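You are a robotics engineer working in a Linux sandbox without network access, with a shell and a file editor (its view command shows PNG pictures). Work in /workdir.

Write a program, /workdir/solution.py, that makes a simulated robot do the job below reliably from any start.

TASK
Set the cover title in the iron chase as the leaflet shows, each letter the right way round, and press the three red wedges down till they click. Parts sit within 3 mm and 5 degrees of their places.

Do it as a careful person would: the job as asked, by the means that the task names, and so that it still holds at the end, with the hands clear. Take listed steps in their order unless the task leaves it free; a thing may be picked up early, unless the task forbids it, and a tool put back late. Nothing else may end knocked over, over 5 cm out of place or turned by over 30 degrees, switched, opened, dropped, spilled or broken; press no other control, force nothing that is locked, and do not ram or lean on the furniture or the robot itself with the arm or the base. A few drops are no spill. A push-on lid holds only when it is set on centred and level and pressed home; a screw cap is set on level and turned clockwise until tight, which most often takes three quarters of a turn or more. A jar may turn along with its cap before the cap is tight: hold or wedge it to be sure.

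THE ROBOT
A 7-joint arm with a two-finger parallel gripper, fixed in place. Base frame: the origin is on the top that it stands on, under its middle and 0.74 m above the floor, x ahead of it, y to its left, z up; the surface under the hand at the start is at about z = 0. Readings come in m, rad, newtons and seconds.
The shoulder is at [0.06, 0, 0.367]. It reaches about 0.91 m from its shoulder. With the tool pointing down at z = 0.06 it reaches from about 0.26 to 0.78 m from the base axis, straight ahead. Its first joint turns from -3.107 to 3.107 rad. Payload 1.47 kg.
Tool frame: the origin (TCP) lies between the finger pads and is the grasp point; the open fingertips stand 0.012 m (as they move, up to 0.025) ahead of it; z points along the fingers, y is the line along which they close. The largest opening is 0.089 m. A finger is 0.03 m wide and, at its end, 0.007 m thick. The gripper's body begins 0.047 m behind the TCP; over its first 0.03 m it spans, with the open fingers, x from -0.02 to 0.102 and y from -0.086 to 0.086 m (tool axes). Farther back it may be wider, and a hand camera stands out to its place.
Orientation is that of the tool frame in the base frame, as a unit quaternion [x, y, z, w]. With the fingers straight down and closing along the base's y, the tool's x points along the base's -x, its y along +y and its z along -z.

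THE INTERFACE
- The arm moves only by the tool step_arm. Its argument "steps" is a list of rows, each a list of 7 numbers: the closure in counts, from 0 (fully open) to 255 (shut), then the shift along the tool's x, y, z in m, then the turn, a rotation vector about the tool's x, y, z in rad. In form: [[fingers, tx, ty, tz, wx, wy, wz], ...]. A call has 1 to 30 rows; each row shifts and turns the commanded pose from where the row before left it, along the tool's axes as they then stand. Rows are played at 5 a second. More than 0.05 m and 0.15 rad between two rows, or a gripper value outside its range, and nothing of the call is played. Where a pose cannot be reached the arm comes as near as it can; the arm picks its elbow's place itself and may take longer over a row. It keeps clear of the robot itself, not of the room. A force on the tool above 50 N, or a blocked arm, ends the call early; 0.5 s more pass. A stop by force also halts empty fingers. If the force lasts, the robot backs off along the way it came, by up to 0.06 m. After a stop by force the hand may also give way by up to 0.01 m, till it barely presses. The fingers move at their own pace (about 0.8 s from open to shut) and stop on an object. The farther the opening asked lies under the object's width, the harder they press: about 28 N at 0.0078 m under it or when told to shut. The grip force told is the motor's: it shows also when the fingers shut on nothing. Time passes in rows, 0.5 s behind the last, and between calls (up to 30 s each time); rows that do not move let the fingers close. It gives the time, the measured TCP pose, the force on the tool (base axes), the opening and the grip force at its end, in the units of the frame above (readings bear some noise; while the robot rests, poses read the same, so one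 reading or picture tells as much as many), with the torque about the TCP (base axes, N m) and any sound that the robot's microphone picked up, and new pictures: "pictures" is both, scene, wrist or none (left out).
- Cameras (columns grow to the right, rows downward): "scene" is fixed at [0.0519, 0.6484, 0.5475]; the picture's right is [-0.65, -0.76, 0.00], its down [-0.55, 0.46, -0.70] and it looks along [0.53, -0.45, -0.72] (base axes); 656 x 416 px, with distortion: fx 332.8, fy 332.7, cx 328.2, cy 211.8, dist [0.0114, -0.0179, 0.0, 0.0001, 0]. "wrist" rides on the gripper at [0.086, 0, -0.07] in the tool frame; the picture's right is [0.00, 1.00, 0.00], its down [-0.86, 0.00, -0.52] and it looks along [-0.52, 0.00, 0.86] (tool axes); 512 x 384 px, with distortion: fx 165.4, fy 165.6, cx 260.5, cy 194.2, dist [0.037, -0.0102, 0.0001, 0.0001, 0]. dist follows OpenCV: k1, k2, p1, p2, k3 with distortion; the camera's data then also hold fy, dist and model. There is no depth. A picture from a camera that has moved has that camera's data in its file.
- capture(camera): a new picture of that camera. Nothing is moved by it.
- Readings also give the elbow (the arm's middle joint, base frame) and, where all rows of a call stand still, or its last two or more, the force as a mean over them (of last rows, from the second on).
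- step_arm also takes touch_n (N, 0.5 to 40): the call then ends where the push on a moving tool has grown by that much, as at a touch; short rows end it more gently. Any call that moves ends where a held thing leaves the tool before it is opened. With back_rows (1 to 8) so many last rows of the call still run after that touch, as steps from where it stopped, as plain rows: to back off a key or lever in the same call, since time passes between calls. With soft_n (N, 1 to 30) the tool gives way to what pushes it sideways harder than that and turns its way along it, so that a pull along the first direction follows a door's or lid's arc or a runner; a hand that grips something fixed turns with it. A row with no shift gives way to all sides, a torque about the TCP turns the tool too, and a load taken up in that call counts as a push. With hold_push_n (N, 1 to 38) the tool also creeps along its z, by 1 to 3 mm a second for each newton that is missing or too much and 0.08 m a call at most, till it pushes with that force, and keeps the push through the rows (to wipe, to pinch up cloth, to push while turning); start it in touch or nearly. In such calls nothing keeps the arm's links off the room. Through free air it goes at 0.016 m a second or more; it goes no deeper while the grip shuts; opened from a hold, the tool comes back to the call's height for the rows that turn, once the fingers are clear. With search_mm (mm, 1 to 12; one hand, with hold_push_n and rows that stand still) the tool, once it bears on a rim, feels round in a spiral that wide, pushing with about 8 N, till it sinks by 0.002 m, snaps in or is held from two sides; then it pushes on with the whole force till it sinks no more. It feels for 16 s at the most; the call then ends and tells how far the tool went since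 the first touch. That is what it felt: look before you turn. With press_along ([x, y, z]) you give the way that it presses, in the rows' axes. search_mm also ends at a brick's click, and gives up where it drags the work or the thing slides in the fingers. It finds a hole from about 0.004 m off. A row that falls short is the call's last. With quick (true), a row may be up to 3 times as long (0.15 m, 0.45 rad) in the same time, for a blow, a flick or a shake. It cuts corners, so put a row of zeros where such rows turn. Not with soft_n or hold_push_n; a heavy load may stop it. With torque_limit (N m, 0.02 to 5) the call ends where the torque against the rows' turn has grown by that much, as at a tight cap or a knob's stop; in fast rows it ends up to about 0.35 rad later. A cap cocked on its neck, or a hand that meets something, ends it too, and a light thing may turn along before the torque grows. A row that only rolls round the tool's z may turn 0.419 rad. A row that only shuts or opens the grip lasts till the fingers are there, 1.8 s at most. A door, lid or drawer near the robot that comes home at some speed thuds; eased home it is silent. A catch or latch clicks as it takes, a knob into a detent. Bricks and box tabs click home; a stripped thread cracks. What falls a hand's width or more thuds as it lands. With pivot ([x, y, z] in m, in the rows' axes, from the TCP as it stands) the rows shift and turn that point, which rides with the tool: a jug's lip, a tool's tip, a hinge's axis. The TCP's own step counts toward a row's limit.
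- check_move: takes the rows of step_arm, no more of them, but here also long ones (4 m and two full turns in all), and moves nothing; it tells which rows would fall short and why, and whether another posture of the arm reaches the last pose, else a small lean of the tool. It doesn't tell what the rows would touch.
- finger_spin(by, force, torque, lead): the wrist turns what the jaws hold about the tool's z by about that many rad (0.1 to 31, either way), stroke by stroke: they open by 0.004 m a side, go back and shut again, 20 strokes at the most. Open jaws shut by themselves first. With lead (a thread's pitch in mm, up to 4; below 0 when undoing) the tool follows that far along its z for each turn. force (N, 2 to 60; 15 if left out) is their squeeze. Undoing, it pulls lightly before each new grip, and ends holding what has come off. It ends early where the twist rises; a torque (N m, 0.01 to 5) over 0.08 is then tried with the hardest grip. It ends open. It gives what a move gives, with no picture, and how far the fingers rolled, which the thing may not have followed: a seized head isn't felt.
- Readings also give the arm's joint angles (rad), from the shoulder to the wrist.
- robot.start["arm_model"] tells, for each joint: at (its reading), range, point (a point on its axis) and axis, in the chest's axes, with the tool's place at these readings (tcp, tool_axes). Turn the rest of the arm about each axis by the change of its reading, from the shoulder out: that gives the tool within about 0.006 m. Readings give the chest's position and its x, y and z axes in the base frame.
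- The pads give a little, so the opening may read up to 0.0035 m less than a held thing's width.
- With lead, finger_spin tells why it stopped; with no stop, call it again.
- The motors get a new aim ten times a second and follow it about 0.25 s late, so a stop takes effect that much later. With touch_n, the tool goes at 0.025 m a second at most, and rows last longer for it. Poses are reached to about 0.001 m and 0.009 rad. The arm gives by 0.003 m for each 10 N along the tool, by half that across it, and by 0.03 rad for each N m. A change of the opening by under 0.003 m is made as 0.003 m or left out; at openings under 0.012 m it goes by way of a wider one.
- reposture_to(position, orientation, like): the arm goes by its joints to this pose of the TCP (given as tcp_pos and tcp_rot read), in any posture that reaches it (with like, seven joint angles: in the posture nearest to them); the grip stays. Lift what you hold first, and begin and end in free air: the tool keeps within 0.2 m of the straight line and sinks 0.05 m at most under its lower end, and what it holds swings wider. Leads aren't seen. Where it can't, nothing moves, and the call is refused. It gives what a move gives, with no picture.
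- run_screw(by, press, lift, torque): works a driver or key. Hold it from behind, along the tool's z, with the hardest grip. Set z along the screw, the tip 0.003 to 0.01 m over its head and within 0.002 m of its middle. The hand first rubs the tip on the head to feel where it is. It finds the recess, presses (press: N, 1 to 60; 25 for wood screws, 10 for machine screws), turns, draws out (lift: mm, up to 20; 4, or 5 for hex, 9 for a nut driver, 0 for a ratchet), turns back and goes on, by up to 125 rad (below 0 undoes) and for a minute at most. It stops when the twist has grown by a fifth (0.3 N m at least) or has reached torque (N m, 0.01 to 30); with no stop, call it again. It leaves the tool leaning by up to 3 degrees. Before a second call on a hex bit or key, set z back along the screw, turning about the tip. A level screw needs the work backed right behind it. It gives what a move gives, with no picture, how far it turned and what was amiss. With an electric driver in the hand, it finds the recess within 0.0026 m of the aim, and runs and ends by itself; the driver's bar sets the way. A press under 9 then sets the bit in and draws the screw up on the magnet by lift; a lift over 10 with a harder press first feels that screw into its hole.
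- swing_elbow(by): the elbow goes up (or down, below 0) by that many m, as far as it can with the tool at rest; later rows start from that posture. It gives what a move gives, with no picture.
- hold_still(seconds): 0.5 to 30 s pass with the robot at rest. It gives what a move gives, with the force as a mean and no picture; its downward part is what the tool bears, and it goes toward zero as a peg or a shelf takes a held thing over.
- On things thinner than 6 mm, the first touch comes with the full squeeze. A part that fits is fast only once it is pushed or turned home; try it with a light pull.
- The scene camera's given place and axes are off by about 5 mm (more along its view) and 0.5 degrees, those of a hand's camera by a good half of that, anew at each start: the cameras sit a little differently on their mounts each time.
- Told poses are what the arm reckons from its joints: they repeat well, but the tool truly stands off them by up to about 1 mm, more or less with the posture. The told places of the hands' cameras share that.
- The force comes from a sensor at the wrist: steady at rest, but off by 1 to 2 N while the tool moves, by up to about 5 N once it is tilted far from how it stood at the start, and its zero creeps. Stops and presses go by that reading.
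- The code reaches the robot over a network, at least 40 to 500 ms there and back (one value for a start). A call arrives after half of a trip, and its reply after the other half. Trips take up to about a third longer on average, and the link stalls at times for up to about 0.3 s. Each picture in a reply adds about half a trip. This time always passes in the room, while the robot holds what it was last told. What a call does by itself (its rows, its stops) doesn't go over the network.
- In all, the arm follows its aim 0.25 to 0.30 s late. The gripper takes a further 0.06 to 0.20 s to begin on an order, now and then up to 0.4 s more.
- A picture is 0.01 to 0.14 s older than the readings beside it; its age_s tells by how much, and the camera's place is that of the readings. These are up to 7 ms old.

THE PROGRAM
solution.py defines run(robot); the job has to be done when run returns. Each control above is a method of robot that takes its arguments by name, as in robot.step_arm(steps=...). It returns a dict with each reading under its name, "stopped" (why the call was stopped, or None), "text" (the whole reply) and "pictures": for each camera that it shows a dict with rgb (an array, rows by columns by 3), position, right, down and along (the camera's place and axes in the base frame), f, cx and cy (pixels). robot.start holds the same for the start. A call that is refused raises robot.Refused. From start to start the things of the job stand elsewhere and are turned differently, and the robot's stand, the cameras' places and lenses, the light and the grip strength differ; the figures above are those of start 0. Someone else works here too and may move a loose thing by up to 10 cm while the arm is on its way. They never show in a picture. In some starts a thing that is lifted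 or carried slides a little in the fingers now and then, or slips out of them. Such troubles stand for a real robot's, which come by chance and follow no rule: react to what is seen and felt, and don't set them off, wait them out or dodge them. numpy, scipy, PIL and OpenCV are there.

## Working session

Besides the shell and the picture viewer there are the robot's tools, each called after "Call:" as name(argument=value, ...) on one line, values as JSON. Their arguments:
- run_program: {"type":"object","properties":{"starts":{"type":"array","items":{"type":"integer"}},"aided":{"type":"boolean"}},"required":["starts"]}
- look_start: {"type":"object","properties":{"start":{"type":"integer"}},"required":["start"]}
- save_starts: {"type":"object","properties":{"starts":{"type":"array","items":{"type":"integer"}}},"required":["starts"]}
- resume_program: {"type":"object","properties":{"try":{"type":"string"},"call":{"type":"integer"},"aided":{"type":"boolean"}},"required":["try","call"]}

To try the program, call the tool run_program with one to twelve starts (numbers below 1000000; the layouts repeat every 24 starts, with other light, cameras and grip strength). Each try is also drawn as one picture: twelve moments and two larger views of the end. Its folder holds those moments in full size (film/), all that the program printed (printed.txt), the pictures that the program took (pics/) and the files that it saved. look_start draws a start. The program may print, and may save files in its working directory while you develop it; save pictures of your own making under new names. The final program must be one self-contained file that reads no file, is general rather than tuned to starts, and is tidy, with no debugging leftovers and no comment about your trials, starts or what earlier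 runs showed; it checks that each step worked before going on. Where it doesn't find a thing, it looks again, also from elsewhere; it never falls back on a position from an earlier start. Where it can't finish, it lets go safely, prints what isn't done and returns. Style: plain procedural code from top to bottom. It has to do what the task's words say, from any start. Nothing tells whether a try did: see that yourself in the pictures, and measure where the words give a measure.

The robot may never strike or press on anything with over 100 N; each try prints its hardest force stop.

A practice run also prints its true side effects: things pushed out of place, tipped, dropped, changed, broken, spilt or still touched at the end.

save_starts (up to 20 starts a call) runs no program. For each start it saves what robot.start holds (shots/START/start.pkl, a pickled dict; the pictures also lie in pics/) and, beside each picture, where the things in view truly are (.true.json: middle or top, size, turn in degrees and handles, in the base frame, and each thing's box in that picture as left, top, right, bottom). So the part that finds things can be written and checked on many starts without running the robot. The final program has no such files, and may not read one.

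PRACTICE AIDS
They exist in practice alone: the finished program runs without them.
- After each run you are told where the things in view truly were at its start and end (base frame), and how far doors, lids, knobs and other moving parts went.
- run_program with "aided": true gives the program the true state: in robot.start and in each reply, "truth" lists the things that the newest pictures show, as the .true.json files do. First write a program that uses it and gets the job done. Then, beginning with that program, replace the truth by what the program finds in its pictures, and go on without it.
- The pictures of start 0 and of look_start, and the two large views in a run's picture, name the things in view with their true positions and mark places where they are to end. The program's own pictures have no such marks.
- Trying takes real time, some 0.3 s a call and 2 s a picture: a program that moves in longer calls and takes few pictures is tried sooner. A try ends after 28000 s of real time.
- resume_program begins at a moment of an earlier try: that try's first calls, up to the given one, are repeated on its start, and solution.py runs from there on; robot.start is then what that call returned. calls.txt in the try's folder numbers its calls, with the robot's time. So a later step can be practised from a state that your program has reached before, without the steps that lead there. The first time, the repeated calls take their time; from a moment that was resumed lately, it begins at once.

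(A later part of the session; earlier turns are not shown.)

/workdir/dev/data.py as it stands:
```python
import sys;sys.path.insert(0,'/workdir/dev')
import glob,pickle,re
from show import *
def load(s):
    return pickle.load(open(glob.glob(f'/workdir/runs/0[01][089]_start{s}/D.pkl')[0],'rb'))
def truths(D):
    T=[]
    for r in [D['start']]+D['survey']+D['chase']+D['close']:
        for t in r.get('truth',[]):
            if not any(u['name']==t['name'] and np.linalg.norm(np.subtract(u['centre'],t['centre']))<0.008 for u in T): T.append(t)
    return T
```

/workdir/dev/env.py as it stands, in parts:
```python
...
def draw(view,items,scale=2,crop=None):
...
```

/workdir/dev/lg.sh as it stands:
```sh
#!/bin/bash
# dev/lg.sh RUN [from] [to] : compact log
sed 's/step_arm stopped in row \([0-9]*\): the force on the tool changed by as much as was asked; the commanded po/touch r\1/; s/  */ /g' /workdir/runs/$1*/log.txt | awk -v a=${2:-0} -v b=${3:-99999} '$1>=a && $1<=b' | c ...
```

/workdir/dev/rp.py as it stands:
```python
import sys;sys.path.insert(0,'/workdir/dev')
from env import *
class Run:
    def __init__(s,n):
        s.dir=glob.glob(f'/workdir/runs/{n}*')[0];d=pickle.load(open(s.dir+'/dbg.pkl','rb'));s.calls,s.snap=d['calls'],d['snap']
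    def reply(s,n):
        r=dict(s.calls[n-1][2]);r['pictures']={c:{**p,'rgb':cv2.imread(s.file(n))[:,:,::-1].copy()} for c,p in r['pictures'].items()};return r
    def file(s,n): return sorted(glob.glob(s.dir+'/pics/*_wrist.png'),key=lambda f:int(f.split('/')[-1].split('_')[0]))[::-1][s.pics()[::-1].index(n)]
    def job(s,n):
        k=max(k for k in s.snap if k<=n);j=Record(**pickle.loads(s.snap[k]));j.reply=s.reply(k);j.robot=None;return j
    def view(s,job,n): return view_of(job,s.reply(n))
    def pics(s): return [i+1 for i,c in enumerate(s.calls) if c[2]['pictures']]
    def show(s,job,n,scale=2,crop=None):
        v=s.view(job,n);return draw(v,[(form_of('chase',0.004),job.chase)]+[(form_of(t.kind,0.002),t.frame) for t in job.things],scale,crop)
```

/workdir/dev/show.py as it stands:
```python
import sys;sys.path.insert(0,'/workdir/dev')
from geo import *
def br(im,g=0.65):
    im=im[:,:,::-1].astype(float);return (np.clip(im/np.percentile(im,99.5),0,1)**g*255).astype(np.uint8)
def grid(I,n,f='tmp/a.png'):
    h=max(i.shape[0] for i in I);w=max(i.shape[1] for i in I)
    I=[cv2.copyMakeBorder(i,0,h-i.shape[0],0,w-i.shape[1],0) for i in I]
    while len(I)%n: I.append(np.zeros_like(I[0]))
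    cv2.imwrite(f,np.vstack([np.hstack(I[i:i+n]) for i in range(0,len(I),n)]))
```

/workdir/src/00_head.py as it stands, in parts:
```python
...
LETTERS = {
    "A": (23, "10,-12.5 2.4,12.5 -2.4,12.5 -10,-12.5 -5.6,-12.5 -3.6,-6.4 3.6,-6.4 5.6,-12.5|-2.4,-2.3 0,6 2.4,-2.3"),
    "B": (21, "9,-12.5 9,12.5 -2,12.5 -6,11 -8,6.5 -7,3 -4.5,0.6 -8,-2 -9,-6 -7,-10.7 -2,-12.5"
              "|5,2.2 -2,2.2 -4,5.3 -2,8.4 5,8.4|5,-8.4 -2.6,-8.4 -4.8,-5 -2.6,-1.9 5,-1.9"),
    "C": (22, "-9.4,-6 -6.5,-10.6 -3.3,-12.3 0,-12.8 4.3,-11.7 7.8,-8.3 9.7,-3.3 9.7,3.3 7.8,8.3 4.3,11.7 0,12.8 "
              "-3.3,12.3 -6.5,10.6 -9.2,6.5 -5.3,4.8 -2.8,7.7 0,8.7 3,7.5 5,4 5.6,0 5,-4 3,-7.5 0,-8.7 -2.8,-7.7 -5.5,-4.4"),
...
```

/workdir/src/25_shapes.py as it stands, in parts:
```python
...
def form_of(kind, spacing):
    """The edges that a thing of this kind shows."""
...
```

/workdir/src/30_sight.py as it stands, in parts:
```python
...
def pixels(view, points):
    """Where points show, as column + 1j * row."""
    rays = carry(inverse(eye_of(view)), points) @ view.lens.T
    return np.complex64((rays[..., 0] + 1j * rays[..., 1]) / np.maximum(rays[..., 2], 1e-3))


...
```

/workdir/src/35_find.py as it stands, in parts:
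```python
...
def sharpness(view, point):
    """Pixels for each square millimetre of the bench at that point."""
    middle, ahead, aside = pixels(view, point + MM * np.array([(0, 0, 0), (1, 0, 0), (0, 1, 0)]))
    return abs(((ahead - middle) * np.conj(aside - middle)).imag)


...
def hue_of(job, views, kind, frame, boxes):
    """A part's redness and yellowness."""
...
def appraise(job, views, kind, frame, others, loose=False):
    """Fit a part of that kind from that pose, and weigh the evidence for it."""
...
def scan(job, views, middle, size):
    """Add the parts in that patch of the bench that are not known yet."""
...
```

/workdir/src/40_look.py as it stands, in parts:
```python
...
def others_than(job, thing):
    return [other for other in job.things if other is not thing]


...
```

```bash
cd /workdir
F='advance|TROUBLE|forget|found \[|miss|reach|blocked|push \['; for r in 56 55 60; do echo == $r; dev/lg.sh 017_start$r | grep -E "$F" | sed 's/ up\[[^]]*\]//g; s/ things / t/' | cut -c1-110 > tmp/l$r.txt; wc -l tmp/l$r.txt; done; head -40 tmp/l56.txt; echo; tail -75 tmp/l55.txt
```

```text
== 56
43 tmp/l56.txt
== 55
66 tmp/l55.txt
== 60
104 tmp/l60.txt
 16 49.8 mount [2.4 0.1 7.6] [ 0.2 -0.0 0.1] missing [] 23
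 16 49.8 advance <long bar>
 27 88.8 push [long bar [333.0 306.4 18.0]] <long bar>
 32 105.0 forget [* [358.1 147.2 17.5]]
 32 105.0 -> miss [ 0.4 0.4 -0.0] 0.2 deg t22
 32 105.0 advance <N>
 33 108.1 scan for ['*', '*'] found [* [158.2 572.8 21.0]]
 43 131.0 push [N [317.7 360.5 20.5]] <N>
 48 145.7 forget [G [157.1 592.1 17.6]]
 48 145.7 forget [* [158.2 572.8 21.0]]
 48 145.7 -> miss [ 1.2 -0.1 -0.1] 0.5 deg t21
 48 145.7 advance <E>
 49 148.6 scan for ['G', '*', '*'] found [G [158.2 591.1 17.6]]
 54 163.6 scan for ['*', '*'] found [* [306.7 309.2 16.0]]
 59 175.0 push [E [317.5 341.2 20.5]] <E>
 64 190.4 forget [* [307.3 309.4 16.0]]
 64 190.4 scan for ['*', '*'] found [* [347.0 225.1 16.0]]
 64 190.4 -> miss [ 0.2 -0.1 -0.0] 0.4 deg t23
 64 190.4 advance <D>
 65 193.6 TROUBLE in pick : there is no way to grip a flower block
 72 218.0 forget [G [157.6 591.6 17.5]]
 72 218.0 advance <D>
 73 222.8 TROUBLE in pick : there is no way to grip a flower block
 74 226.4 advance <D>
 75 227.5 TROUBLE in pick : there is no way to grip a flower block
 76 231.1 advance <D>
 77 232.2 TROUBLE in pick : there is no way to grip a flower block
 78 235.7 advance <D>
 79 236.8 TROUBLE in pick : there is no way to grip a flower block
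 80 240.3 advance <D>
 81 241.4 TROUBLE in pick : there is no way to grip a flower block
 82 245.1 advance <D>
 83 246.1 TROUBLE in pick : there is no way to grip a flower block
 84 249.6 advance <D>
 85 250.7 TROUBLE in pick : there is no way to grip a flower block
 86 254.1 advance <D>
 87 255.2 TROUBLE in pick : there is no way to grip a flower block
 88 258.7 advance <D>
 89 259.8 TROUBLE in pick : there is no way to grip a flower block
 90 263.2 advance <D>

 16 48.6 mount [ 0.3 -3.8 0.8] [-0.0 -0.0 0.0] missing [] 23
 16 48.6 advance <long bar>
 25 89.2 advance <long bar>
 36 118.9 push [long bar [267.5 254.1 18.0]] <long bar>
 41 135.4 -> miss [0.5 0.3 0.0] 0.1 deg t23
 41 135.4 advance <N>
 50 163.8 advance <N>
 61 191.1 push [N [216.2 231.7 20.5]] <N>
 66 206.6 -> miss [ 0.0 0.2 -0.1] 0.1 deg t23
 66 206.6 advance <E>
 77 237.5 push [E [235.0 234.9 20.5]] <E>
 82 253.6 -> miss [ 0.8 0.1 -0.1] 0.3 deg t23
 82 253.6 advance <D>
 93 284.2 push [D [255.7 237.8 20.5]] <D>
 98 300.5 -> miss [ 0.2 -0.1 -0.0] 0.4 deg t23
 98 300.5 advance <R>
 109 331.4 push [R [277.3 240.2 20.5]] <R>
 115 353.0 -> miss [ 0.4 0.1 -0.0] 0.0 deg t23
 115 353.0 advance <A>
 126 380.5 push [A [299.0 243.8 20.5]] <A>
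 131 396.3 -> miss [0.2 0.3 0.0] 0.4 deg t23
 131 396.3 advance <G>
 142 423.9 push [G [321.7 246.1 20.5]] <G>
 147 440.5 -> miss [5.1 0.1 0.0] 0.2 deg t23
 147 440.5 advance <G>
 147 440.5 push [G [325.7 257.0 20.5]] <G>
 152 456.2 -> miss [ 0.0 -0.3 0.0] 0.4 deg t23
 152 456.2 advance <thin strip>
 163 484.9 push [thin strip [272.5 213.2 18.0]] <thin strip>
 168 502.1 -> miss [0.5 0.4 0.0] 0.2 deg t23
 168 502.1 advance <*>
 170 506.8 forget [* [443.3 207.2 17.5]]
 170 506.8 TROUBLE in refresh : a flower block is not where it was
 173 511.7 scan for ['*', '*'] found [* [420.9 272.9 17.5]]
 173 511.7 advance <*>
 184 539.7 push [* [217.8 194.5 20.5]] <*>
 189 556.2 -> miss [-0.3 0.6 0.0] 0.0 deg t23
 189 556.2 advance <Y>
 200 589.4 push [Y [234.8 196.3 20.5]] <Y>
 205 604.8 -> miss [-0.3 0.5 0.0] 0.4 deg t23
 205 604.8 advance <R>
 216 639.6 push [R [256.6 199.4 20.5]] <R>
 221 656.3 -> miss [ 0.1 0.4 -0.0] 0.0 deg t23
 221 656.3 advance <A>
 232 684.7 push [A [279.0 202.3 20.5]] <A>
 237 700.6 -> miss [ 0.3 0.4 -0.0] 0.0 deg t23
 237 700.6 advance <I>
 243 720.1 forget [A [293.3 253.5 20.5]]
 243 720.1 scan for ['A', 'A'] found [A [297.8 254.2 20.5]]
 248 732.4 push [I [296.8 204.8 20.5]] <I>
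 253 748.1 -> miss [-3.0 0.6 -0.0] 1.9 deg t23
 253 748.1 advance <A>
 253 748.1 push [A [281.4 213.2 20.5]] <A>
 253 748.1 TROUBLE in push_poses : there is no room to push the letter A
 256 756.9 forget [thin strip [270.7 231.5 18.0]]
 256 756.9 advance <thin strip>
 268 792.3 advance <thin strip>
 280 828.7 advance <thin strip>
 292 865.3 advance <thin strip>
 304 902.8 advance <thin strip>
 316 938.9 advance <thin strip>
 328 976.2 advance <thin strip>
 340 1014.1 advance <thin strip>
 352 1051.0 advance <thin strip>
 364 1088.6 advance <thin strip>
 376 1126.0 advance <thin strip>
```

```bash
cd /workdir; sed -n '22,200p' tmp/l60.txt | grep -v advance; dev/lg.sh 017_start55 222 253 | grep -v chase
```

```text
 142 397.9 push [G [346.0 191.8 20.5]] <G>
 147 412.9 -> miss [0.6 0.2 0.0] 0.9 deg t23
 158 446.5 push [thin strip [316.4 242.6 18.0]] <thin strip>
 163 462.7 -> miss [0.2 0.4 0.0] 0.0 deg t23
 174 488.4 push [* [302.3 298.7 20.5]] <*>
 179 503.6 -> miss [ 0.2 -0.3 0.0] 0.2 deg t23
 190 529.2 push [Y [302.8 280.4 20.5]] <Y>
 195 544.0 -> miss [ 0.3 -0.4 -0.0] 0.7 deg t23
 207 577.0 push [R [304.3 259.3 20.5]] <R>
 212 592.1 -> miss [ 0.1 -0.3 -0.0] 0.2 deg t23
 213 594.9 forget [G [357.2 191.6 20.5]]
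 213 594.9 forget [* [312.8 300.1 20.5]]
 219 612.0 scan for ['G', '*', '*'] found [G [360.4 188.4 20.5]] [* [299.8 151.3 20.6]]
 224 622.8 push [A [305.8 236.1 20.5]] <A>
 229 637.6 forget [G [361.2 189.1 20.5]]
 229 637.6 forget [* [300.6 151.9 20.5]]
 229 637.6 scan for ['G', '*', '*'] found [G [357.3 192.0 20.5]]
 229 637.6 -> miss [ 0.5 -0.2 0.0] 0.1 deg t22
 244 681.2 scan for ['*', '*'] found [* [325.0 157.3 20.5]]
 252 695.1 TROUBLE in set_in : a flower block does not go into its place
 260 712.8 forget [* [325.4 157.3 20.5]]
 260 712.8 TROUBLE in refresh : a flower block is not where it was
 264 720.3 forget [G [357.1 191.9 20.5]]
 277 749.4 TROUBLE in set_in : a flower block does not go into its place
 279 752.2 scan for ['G', '*', '*'] found [G [287.5 388.7 17.0]]
 284 765.1 forget [G [287.5 388.7 17.0]]
 296 791.0 scan for ['G', '*', '*'] found [G [357.1 191.5 20.8]]
 297 804.7 scan for ['*', '*'] found [* [286.6 527.8 17.5]]
 310 831.5 TROUBLE in set_in : a flower block does not go into its place
 321 861.8 forget [* [291.2 528.8 19.0]]
 322 864.0 scan for ['*', '*'] found [* [288.5 528.5 17.5]]
 335 892.0 TROUBLE in set_in : a flower block does not go into its place
 337 894.8 forget [* [288.5 528.5 17.5]]
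 348 920.9 scan for ['*', '*'] found [* [325.2 157.0 20.5]]
 356 935.0 TROUBLE in set_in : a flower block does not go into its place
 358 937.8 TROUBLE in travel : stopped in row 5: the held thing left the tool; the commanded pose is now the m
 359 939.0 forget [* [290.1 420.8 57.5]]
 361 942.6 scan for ['*', '*'] found [* [287.3 390.4 13.0]]
 365 960.2 forget [* [287.3 390.4 13.0]]
 366 962.9 forget [* [325.8 157.2 20.5]]
 369 977.0 TROUBLE in check_hold : the letter Y is not in the grip as it should be
 384 1016.1 push [G [360.5 190.7 20.5]] <G>
 389 1029.3 forget [thin strip [339.6 244.2 18.0]]
 389 1029.3 -> miss [0.2 0.0 0.0] 0.8 deg t21
 401 1056.6 scan for ['*', '*', 'thin strip'] found [thin strip [338.7 244.4 18.2]]
 407 1079.5 scan for ['*', '*'] found [* [276.6 269.1 20.5]]
 415 1093.8 TROUBLE in set_in : a flower block does not go into its place
 422 1108.8 forget [* [276.2 269.7 20.5]]
 422 1108.8 scan for ['*', '*'] found [* [273.5 245.5 17.8]]
 422 1108.8 push [G [359.5 191.4 20.5]] <G>
 427 1123.3 forget [thin strip [340.1 244.2 18.0]]
 427 1123.3 forget [* [274.1 244.9 17.8]]
 427 1123.3 -> miss [ 0.4 -0.5 0.0] 0.7 deg t21
 439 1151.9 scan for ['*', '*', 'thin strip'] found [thin strip [338.5 244.3 18.2]]
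 448 1180.3 scan for ['*', '*'] found [* [294.9 267.5 20.5]]
 453 1190.2 TROUBLE in set_in : a flower block does not go into its place
 456 1196.4 TROUBLE in lower : stopped in row 13: the held thing left the tool; the commanded pose is now the 
 459 1200.6 TROUBLE in check_hold : a flower block is not in the grip as it should be
 462 1204.0 TROUBLE in check_hold : a flower block is not in the grip as it should be
 465 1207.3 TROUBLE in check_hold : a flower block is not in the grip as it should be
 465 1207.3 TROUBLE in recover : the hand can't be freed
 222 658.8 refresh [ 0.3 -0.9 -0.1] [-0.0 0.0 0.2]
 222 658.8 set_in [A [209.2 405.2 17.5] up[ 0.0 -0.0 1.0]] <A>
 223 662.7 refresh [-0.1 0.1 0.2] [-0.0 0.0 -0.1]
 226 670.6 took: opening 30.0 width 30.0 q [ 0.4 0.6 0.7 2.3 -0.8 0.5 0.8]
 227 673.0 in hand [ 0.2 0.0 -0.2] [-0.0 -0.1 0.0]
 228 673.0 ! touch r18 [ 0.7 -0.3 0.2]
 228 677.8 lowered: off [-0.5 -0.5 0.6] [ 0.1 -0.1 0.0] q [ 0.2 0.3 0.3 2.7 -0.9 0.1 1.3]
 229 677.8 ! touch r9s [ 2.0 -0.5 -0.7]
 232 684.7 push [A [279.0 202.3 20.5] up[-0.0 -0.0 1.0]] <A>
 235 691.7 ! touch r15 [ 0.7 -1.2 -0.3]
 236 699.0 pushed to [-0.5 1.3 0.0] force [ 0.5 -1.3 -0.3]
 237 700.6 -> miss [ 0.3 0.4 -0.0] 0.0 deg things 23
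 237 700.6 advance <I>
 237 700.6 inspect [I [457.6 597.0 17.5] up[0.0 0.0 1.0]]
 238 704.5 refresh [-0.5 -2.5 -0.0] [-0.0 0.0 0.3]
 238 704.5 set_in [I [456.4 594.7 17.5] up[-0.0 -0.0 1.0]] <I>
 239 707.0 refresh [ 0.0 -0.1 0.1] [ 0.0 -0.0 -0.1]
 242 715.1 took: opening 30.0 width 30.0 q [ 0.7 1.4 0.8 0.7 -0.8 1.2 -1.7]
 243 720.1 in hand [1.0 0.0 0.2] [ 0.0 -0.4 -0.0]
 243 720.1 forget [A [293.3 253.5 20.5] up[ 0.0 -0.0 1.0]]
 243 720.1 scan for ['A', 'A'] found [A [297.8 254.2 20.5] up[-0.0 0.0 1.0]]
 244 720.1 ! touch r18 [ 0.5 -0.4 0.1]
 244 725.4 lowered: off [ 0.0 -0.2 -0.1] [-0.2 -0.1 0.0] q [ 0.3 0.4 0.3 2.7 -0.8 0.1 1.1]
 245 725.4 ! touch r7s [ 2.0 -0.5 -0.7]
 248 732.4 push [I [296.8 204.8 20.5] up[-0.0 0.0 1.0]] <I>
 251 739.3 ! touch r15 [ 1.0 -1.2 -0.5]
 252 746.5 pushed to [-0.2 1.0 0.0] force [ 0.8 -1.3 -0.5]
 253 748.1 -> miss [-3.0 0.6 -0.0] 1.9 deg things 23
 253 748.1 advance <A>
 253 748.1 push [A [281.4 213.2 20.5] up[-0.0 -0.0 1.0]] <A>
 253 748.1 TROUBLE in push_poses : there is no room to push the letter A
 253 748.1 recover
 253 748.1 free_hand
```

View /workdir/runs/017_start60/film/11_1207s.png

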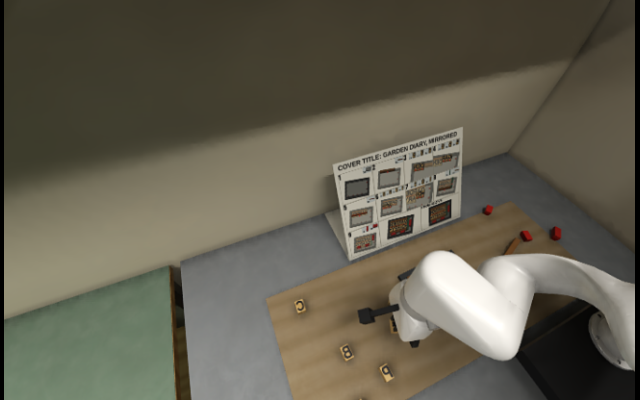

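```bash
cd /workdir; export OMP_NUM_THREADS=1 OPENBLAS_NUM_THREADS=1; cat > tmp/q3.py <<'E'
import sys;sys.path.insert(0,'/workdir/dev')
from rp import *
I=[]
for run,n,kind,xy in (('017_start56',32,'*',(358,147)),('017_start56',48,'G',(157,592)),('017_start60',213,'G',(357,191)),('017_start60',213,'*',(312,300)),('017_start60',229,'G',(357,191)),('017_start55',256,'thin strip',(270,231)),('017_start55',253,'I',(296,215)),('017_start55',243,'A',(297,254))):
    R=Run(run);j=R.job(n if kind=='I' else n-1)
    t=min((t for t in j.things if t.kind==kind),key=lambda t:np.linalg.norm(t.frame[:2,3]*1e3-xy))
    v=R.view(j,n);a=appraise(j,[v],kind,t.frame,others_than(j,t))
    print(run,n,kind,'sharp %.2f match %.2f seen %.0f read %.2f'%(sharpness(v,t.frame[:3,3]),a.match,a.seen,a.read),a.real,hue_of(j,[v],kind,a.frame,[]),(a.frame[:3,3]-t.frame[:3,3])*1e3,pixels(v,t.frame[:3,3]))
    I.append(draw(v,[(form_of(kind,0.002),a.frame)],4,(t.frame[:3,3],320)))
grid(I,4)
E
python tmp/q3.py
```

```text
017_start56 32 * sharp 2.88 match 0.41 seen 60 read 0.00 False [0.1  0.29] [-0.12  1.65 -0.23] (505.34976+92.91316j)
017_start56 48 G sharp 0.44 match 0.63 seen 159 read 0.08 True [0.09 0.24] [ 0.97 -1.76 -0.01] (65.781815+267.98526j)
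017_start60 213 G sharp 0.37 match 0.40 seen 88 read 0.02 False [0.11 0.17] [ 0.6  -2.01 -0.01] (44.41783+273.55545j)
017_start60 213 * sharp 0.50 match 0.36 seen 53 read 0.00 False [0.09 0.21] [-0.25 -0.13  0.02] (117.53425+253.66122j)
017_start60 229 G sharp 1.45 match 0.76 seen 157 read 0.90 True [0.04 0.12] [ 0.11  0.36 -0.01] (199.2176+162.02654j)
017_start55 256 thin strip sharp 1.17 match 0.87 seen 65 read 0.00 True [0.33 0.05] [-0.01 -0.1   0.02] (230.48808+128.26527j)
017_start55 253 I sharp 2.20 match 0.51 seen 94 read 0.26 True [0.02 0.07] [-0.  0.  0.] (264.64447+119.69055j)
017_start55 243 A sharp 0.90 match 0.68 seen 99 read 0.71 True [0.01 0.01] [-0.4   0.26 -0.02] (207.81508+209.20108j)
```

View /workdir/tmp/a.png

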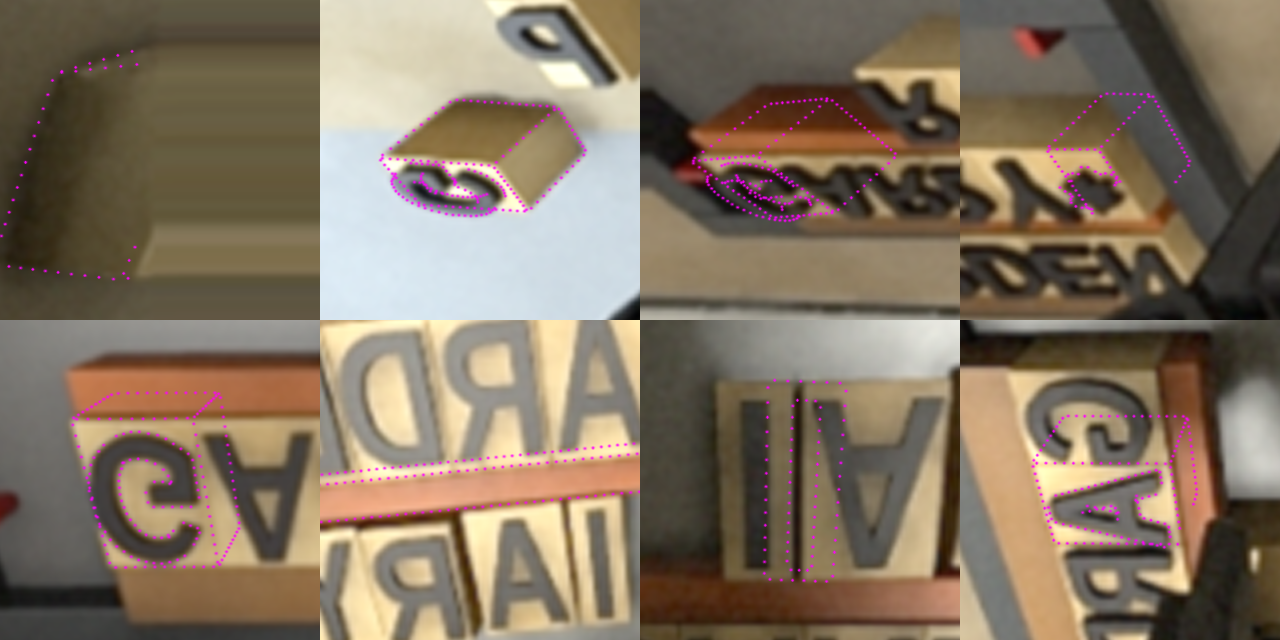

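```bash
cd /workdir; export OMP_NUM_THREADS=1 OPENBLAS_NUM_THREADS=1
python - <<'E'
import sys;sys.path.insert(0,'dev')
from env import *
S=pickle.load(open('tmp/scan.pkl','rb'))
from collections import defaultdict
d=defaultdict(list)
for s in S:
    for t in S[s][4]:
        k=('up' if t.frame[2,2]>0.8 else 'lying')+(' '+t.kind if t.kind in '*I' else '') if t.kind in LETTERS else t.kind
        d[k].append((t.match,t.read,t.seen))
for k,v in d.items():
    v=np.array(v);print(k,len(v),'match',np.percentile(v[:,0],(0,10,50)),'read',np.percentile(v[:,1],(0,10,50)),'seen',np.percentile(v[:,2],(0,50)))
E
for r in 55 60; do dev/lg.sh 017_start$r | grep -E "pushed to" | awk '{$1=$1; print}' | sed 's/.*force//' | tr '\n' ' '; echo; done; dev/lg.sh 017_start55 16 36 | grep -v chase
```

```text
short wedge 48 match [0.72 0.75 0.79] read [0. 0. 0.] seen [177.97 237.69]
long wedge 24 match [0.78 0.79 0.81] read [0. 0. 0.] seen [179.07 264.6 ]
side bar 24 match [0.69 0.71 0.75] read [0. 0. 0.] seen [252.53 326.94]
thin strip 24 match [0.75 0.79 0.83] read [0. 0. 0.] seen [220.25 389.54]
long bar 48 match [0.65 0.69 0.73] read [0. 0. 0.] seen [255.01 403.05]
up 307 match [0.54 0.62 0.67] read [0.35 0.75 0.84] seen [201.81 471.84]
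up * 45 match [0.54 0.57 0.61] read [0.78 0.84 0.9 ] seen [218.57 338.96]
up I 22 match [0.61 0.62 0.68] read [0.68 0.76 0.84] seen [202.03 348.24]
lying 5 match [0.55 0.64 0.77] read [0. 0. 0.] seen [147.05 195.3 ]
lying * 3 match [0.66 0.66 0.68] read [0. 0. 0.] seen [141.5  160.58]
lying I 2 match [0.54 0.55 0.62] read [0.09 0.12 0.25] seen [216.71 275.25]
 [ 0.2 -0.6 0.0]  [ 0.0 -0.7 0.1]  [ 0.0 -0.7 0.2]  [ 0.0 -0.7 0.1]  [ 0.2 -0.8 0.1]  [ 0.3 -1.2 0.0]  [ 0.7 -1.0 0.1]  [ 1.9 -0.5 -0.0]  [ 0.4 -1.3 0.1]  [ 0.3 -1.0 -0.2]  [ 0.1 -1.2 -0.6]  [ 0.2 -1.4 -0.7]  [ 0.5 -1.3 -0.3]  [ 0.8 -1.3 -0.5] 
 [-0.5 -0.4 -0.3]  [-0.0 -0.8 -0.1]  [-0.5 -1.2 -0.0]  [ 0.1 -0.7 0.0]  [-0.1 -1.0 0.0]  [ 0.1 -1.3 -0.4]  [ 0.4 -0.6 -0.1]  [-0.1 -0.7 -0.3]  [-0.1 -0.9 -0.1]  [-0.0 -0.6 -0.1]  [ 0.1 -0.7 -0.3]  [ 0.1 -0.8 0.1]  [2.2 0.0 0.1]  [1.8 0.2 0.1] 
 16 48.6 scan for found
 16 48.6 mount [ 0.3 -3.8 0.8] [-0.0 -0.0 0.0] missing [] 23
 16 48.6 advance <long bar>
 16 48.6 inspect [long bar [237.4 63.7 14.7] up[-0.0 -0.0 1.0]]
 17 63.5 refresh [-0.2 0.1 0.2] [ 0.0 -0.0 -0.0]
 17 63.5 stage [long bar [237.1 63.6 14.9] up[-0.0 -0.0 1.0]] <long bar>
 18 68.0 refresh [0.0 0.0 0.0] [ 0.0 0.0 -0.0]
 21 78.9 took: opening 14.9 width 15.0 q [ 0.1 -0.0 0.3 3.0 0.0 0.1 -0.3]
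 21 78.9 put_down
 22 80.3 in hand [-0.6 0.2 0.3] [0.1 0.1 0.4]
 23 80.3 ! touch r20 [-0.1 0.1 0.5]
 23 85.2 lowered: off [ 0.8 0.1 -0.3] [-0.1 0.0 0.2] q [ 0.1 0.3 -0.0 2.9 -0.2 -0.0 -0.1]
 25 89.2 advance <long bar>
 25 89.2 inspect [long bar [329.6 33.3 15.0] up[0.0 0.0 1.0]]
 26 92.7 refresh [ 0.8 -0.6 -0.0] [ 0.0 -0.0 0.4]
 26 92.7 set_in [long bar [330.6 33.1 15.0] up[0.0 0.0 1.0]] <long bar>
 27 96.6 refresh [ 0.0 -0.1 -0.0] [ 0.0 -0.0 -0.1]
 30 104.7 took: opening 14.9 width 15.0 q [-0.1 0.1 0.2 2.9 -0.1 0.1 -0.3]
 31 107.1 in hand [-0.4 0.3 0.5] [ 0.1 -0.2 0.7]
 32 107.1 ! touch r19 [-0.1 0.3 0.6]
 32 111.8 lowered: off [ 0.6 0.1 -0.9] [-0.4 0.1 -0.1] q [ 0.7 0.4 0.1 2.7 -0.5 0.1 1.1]
 33 111.8 ! touch r9s [0.7 0.4 0.0]
 36 118.9 push [long bar [267.5 254.1 18.0] up[ 0.0 -0.0 1.0]] <long bar>
```

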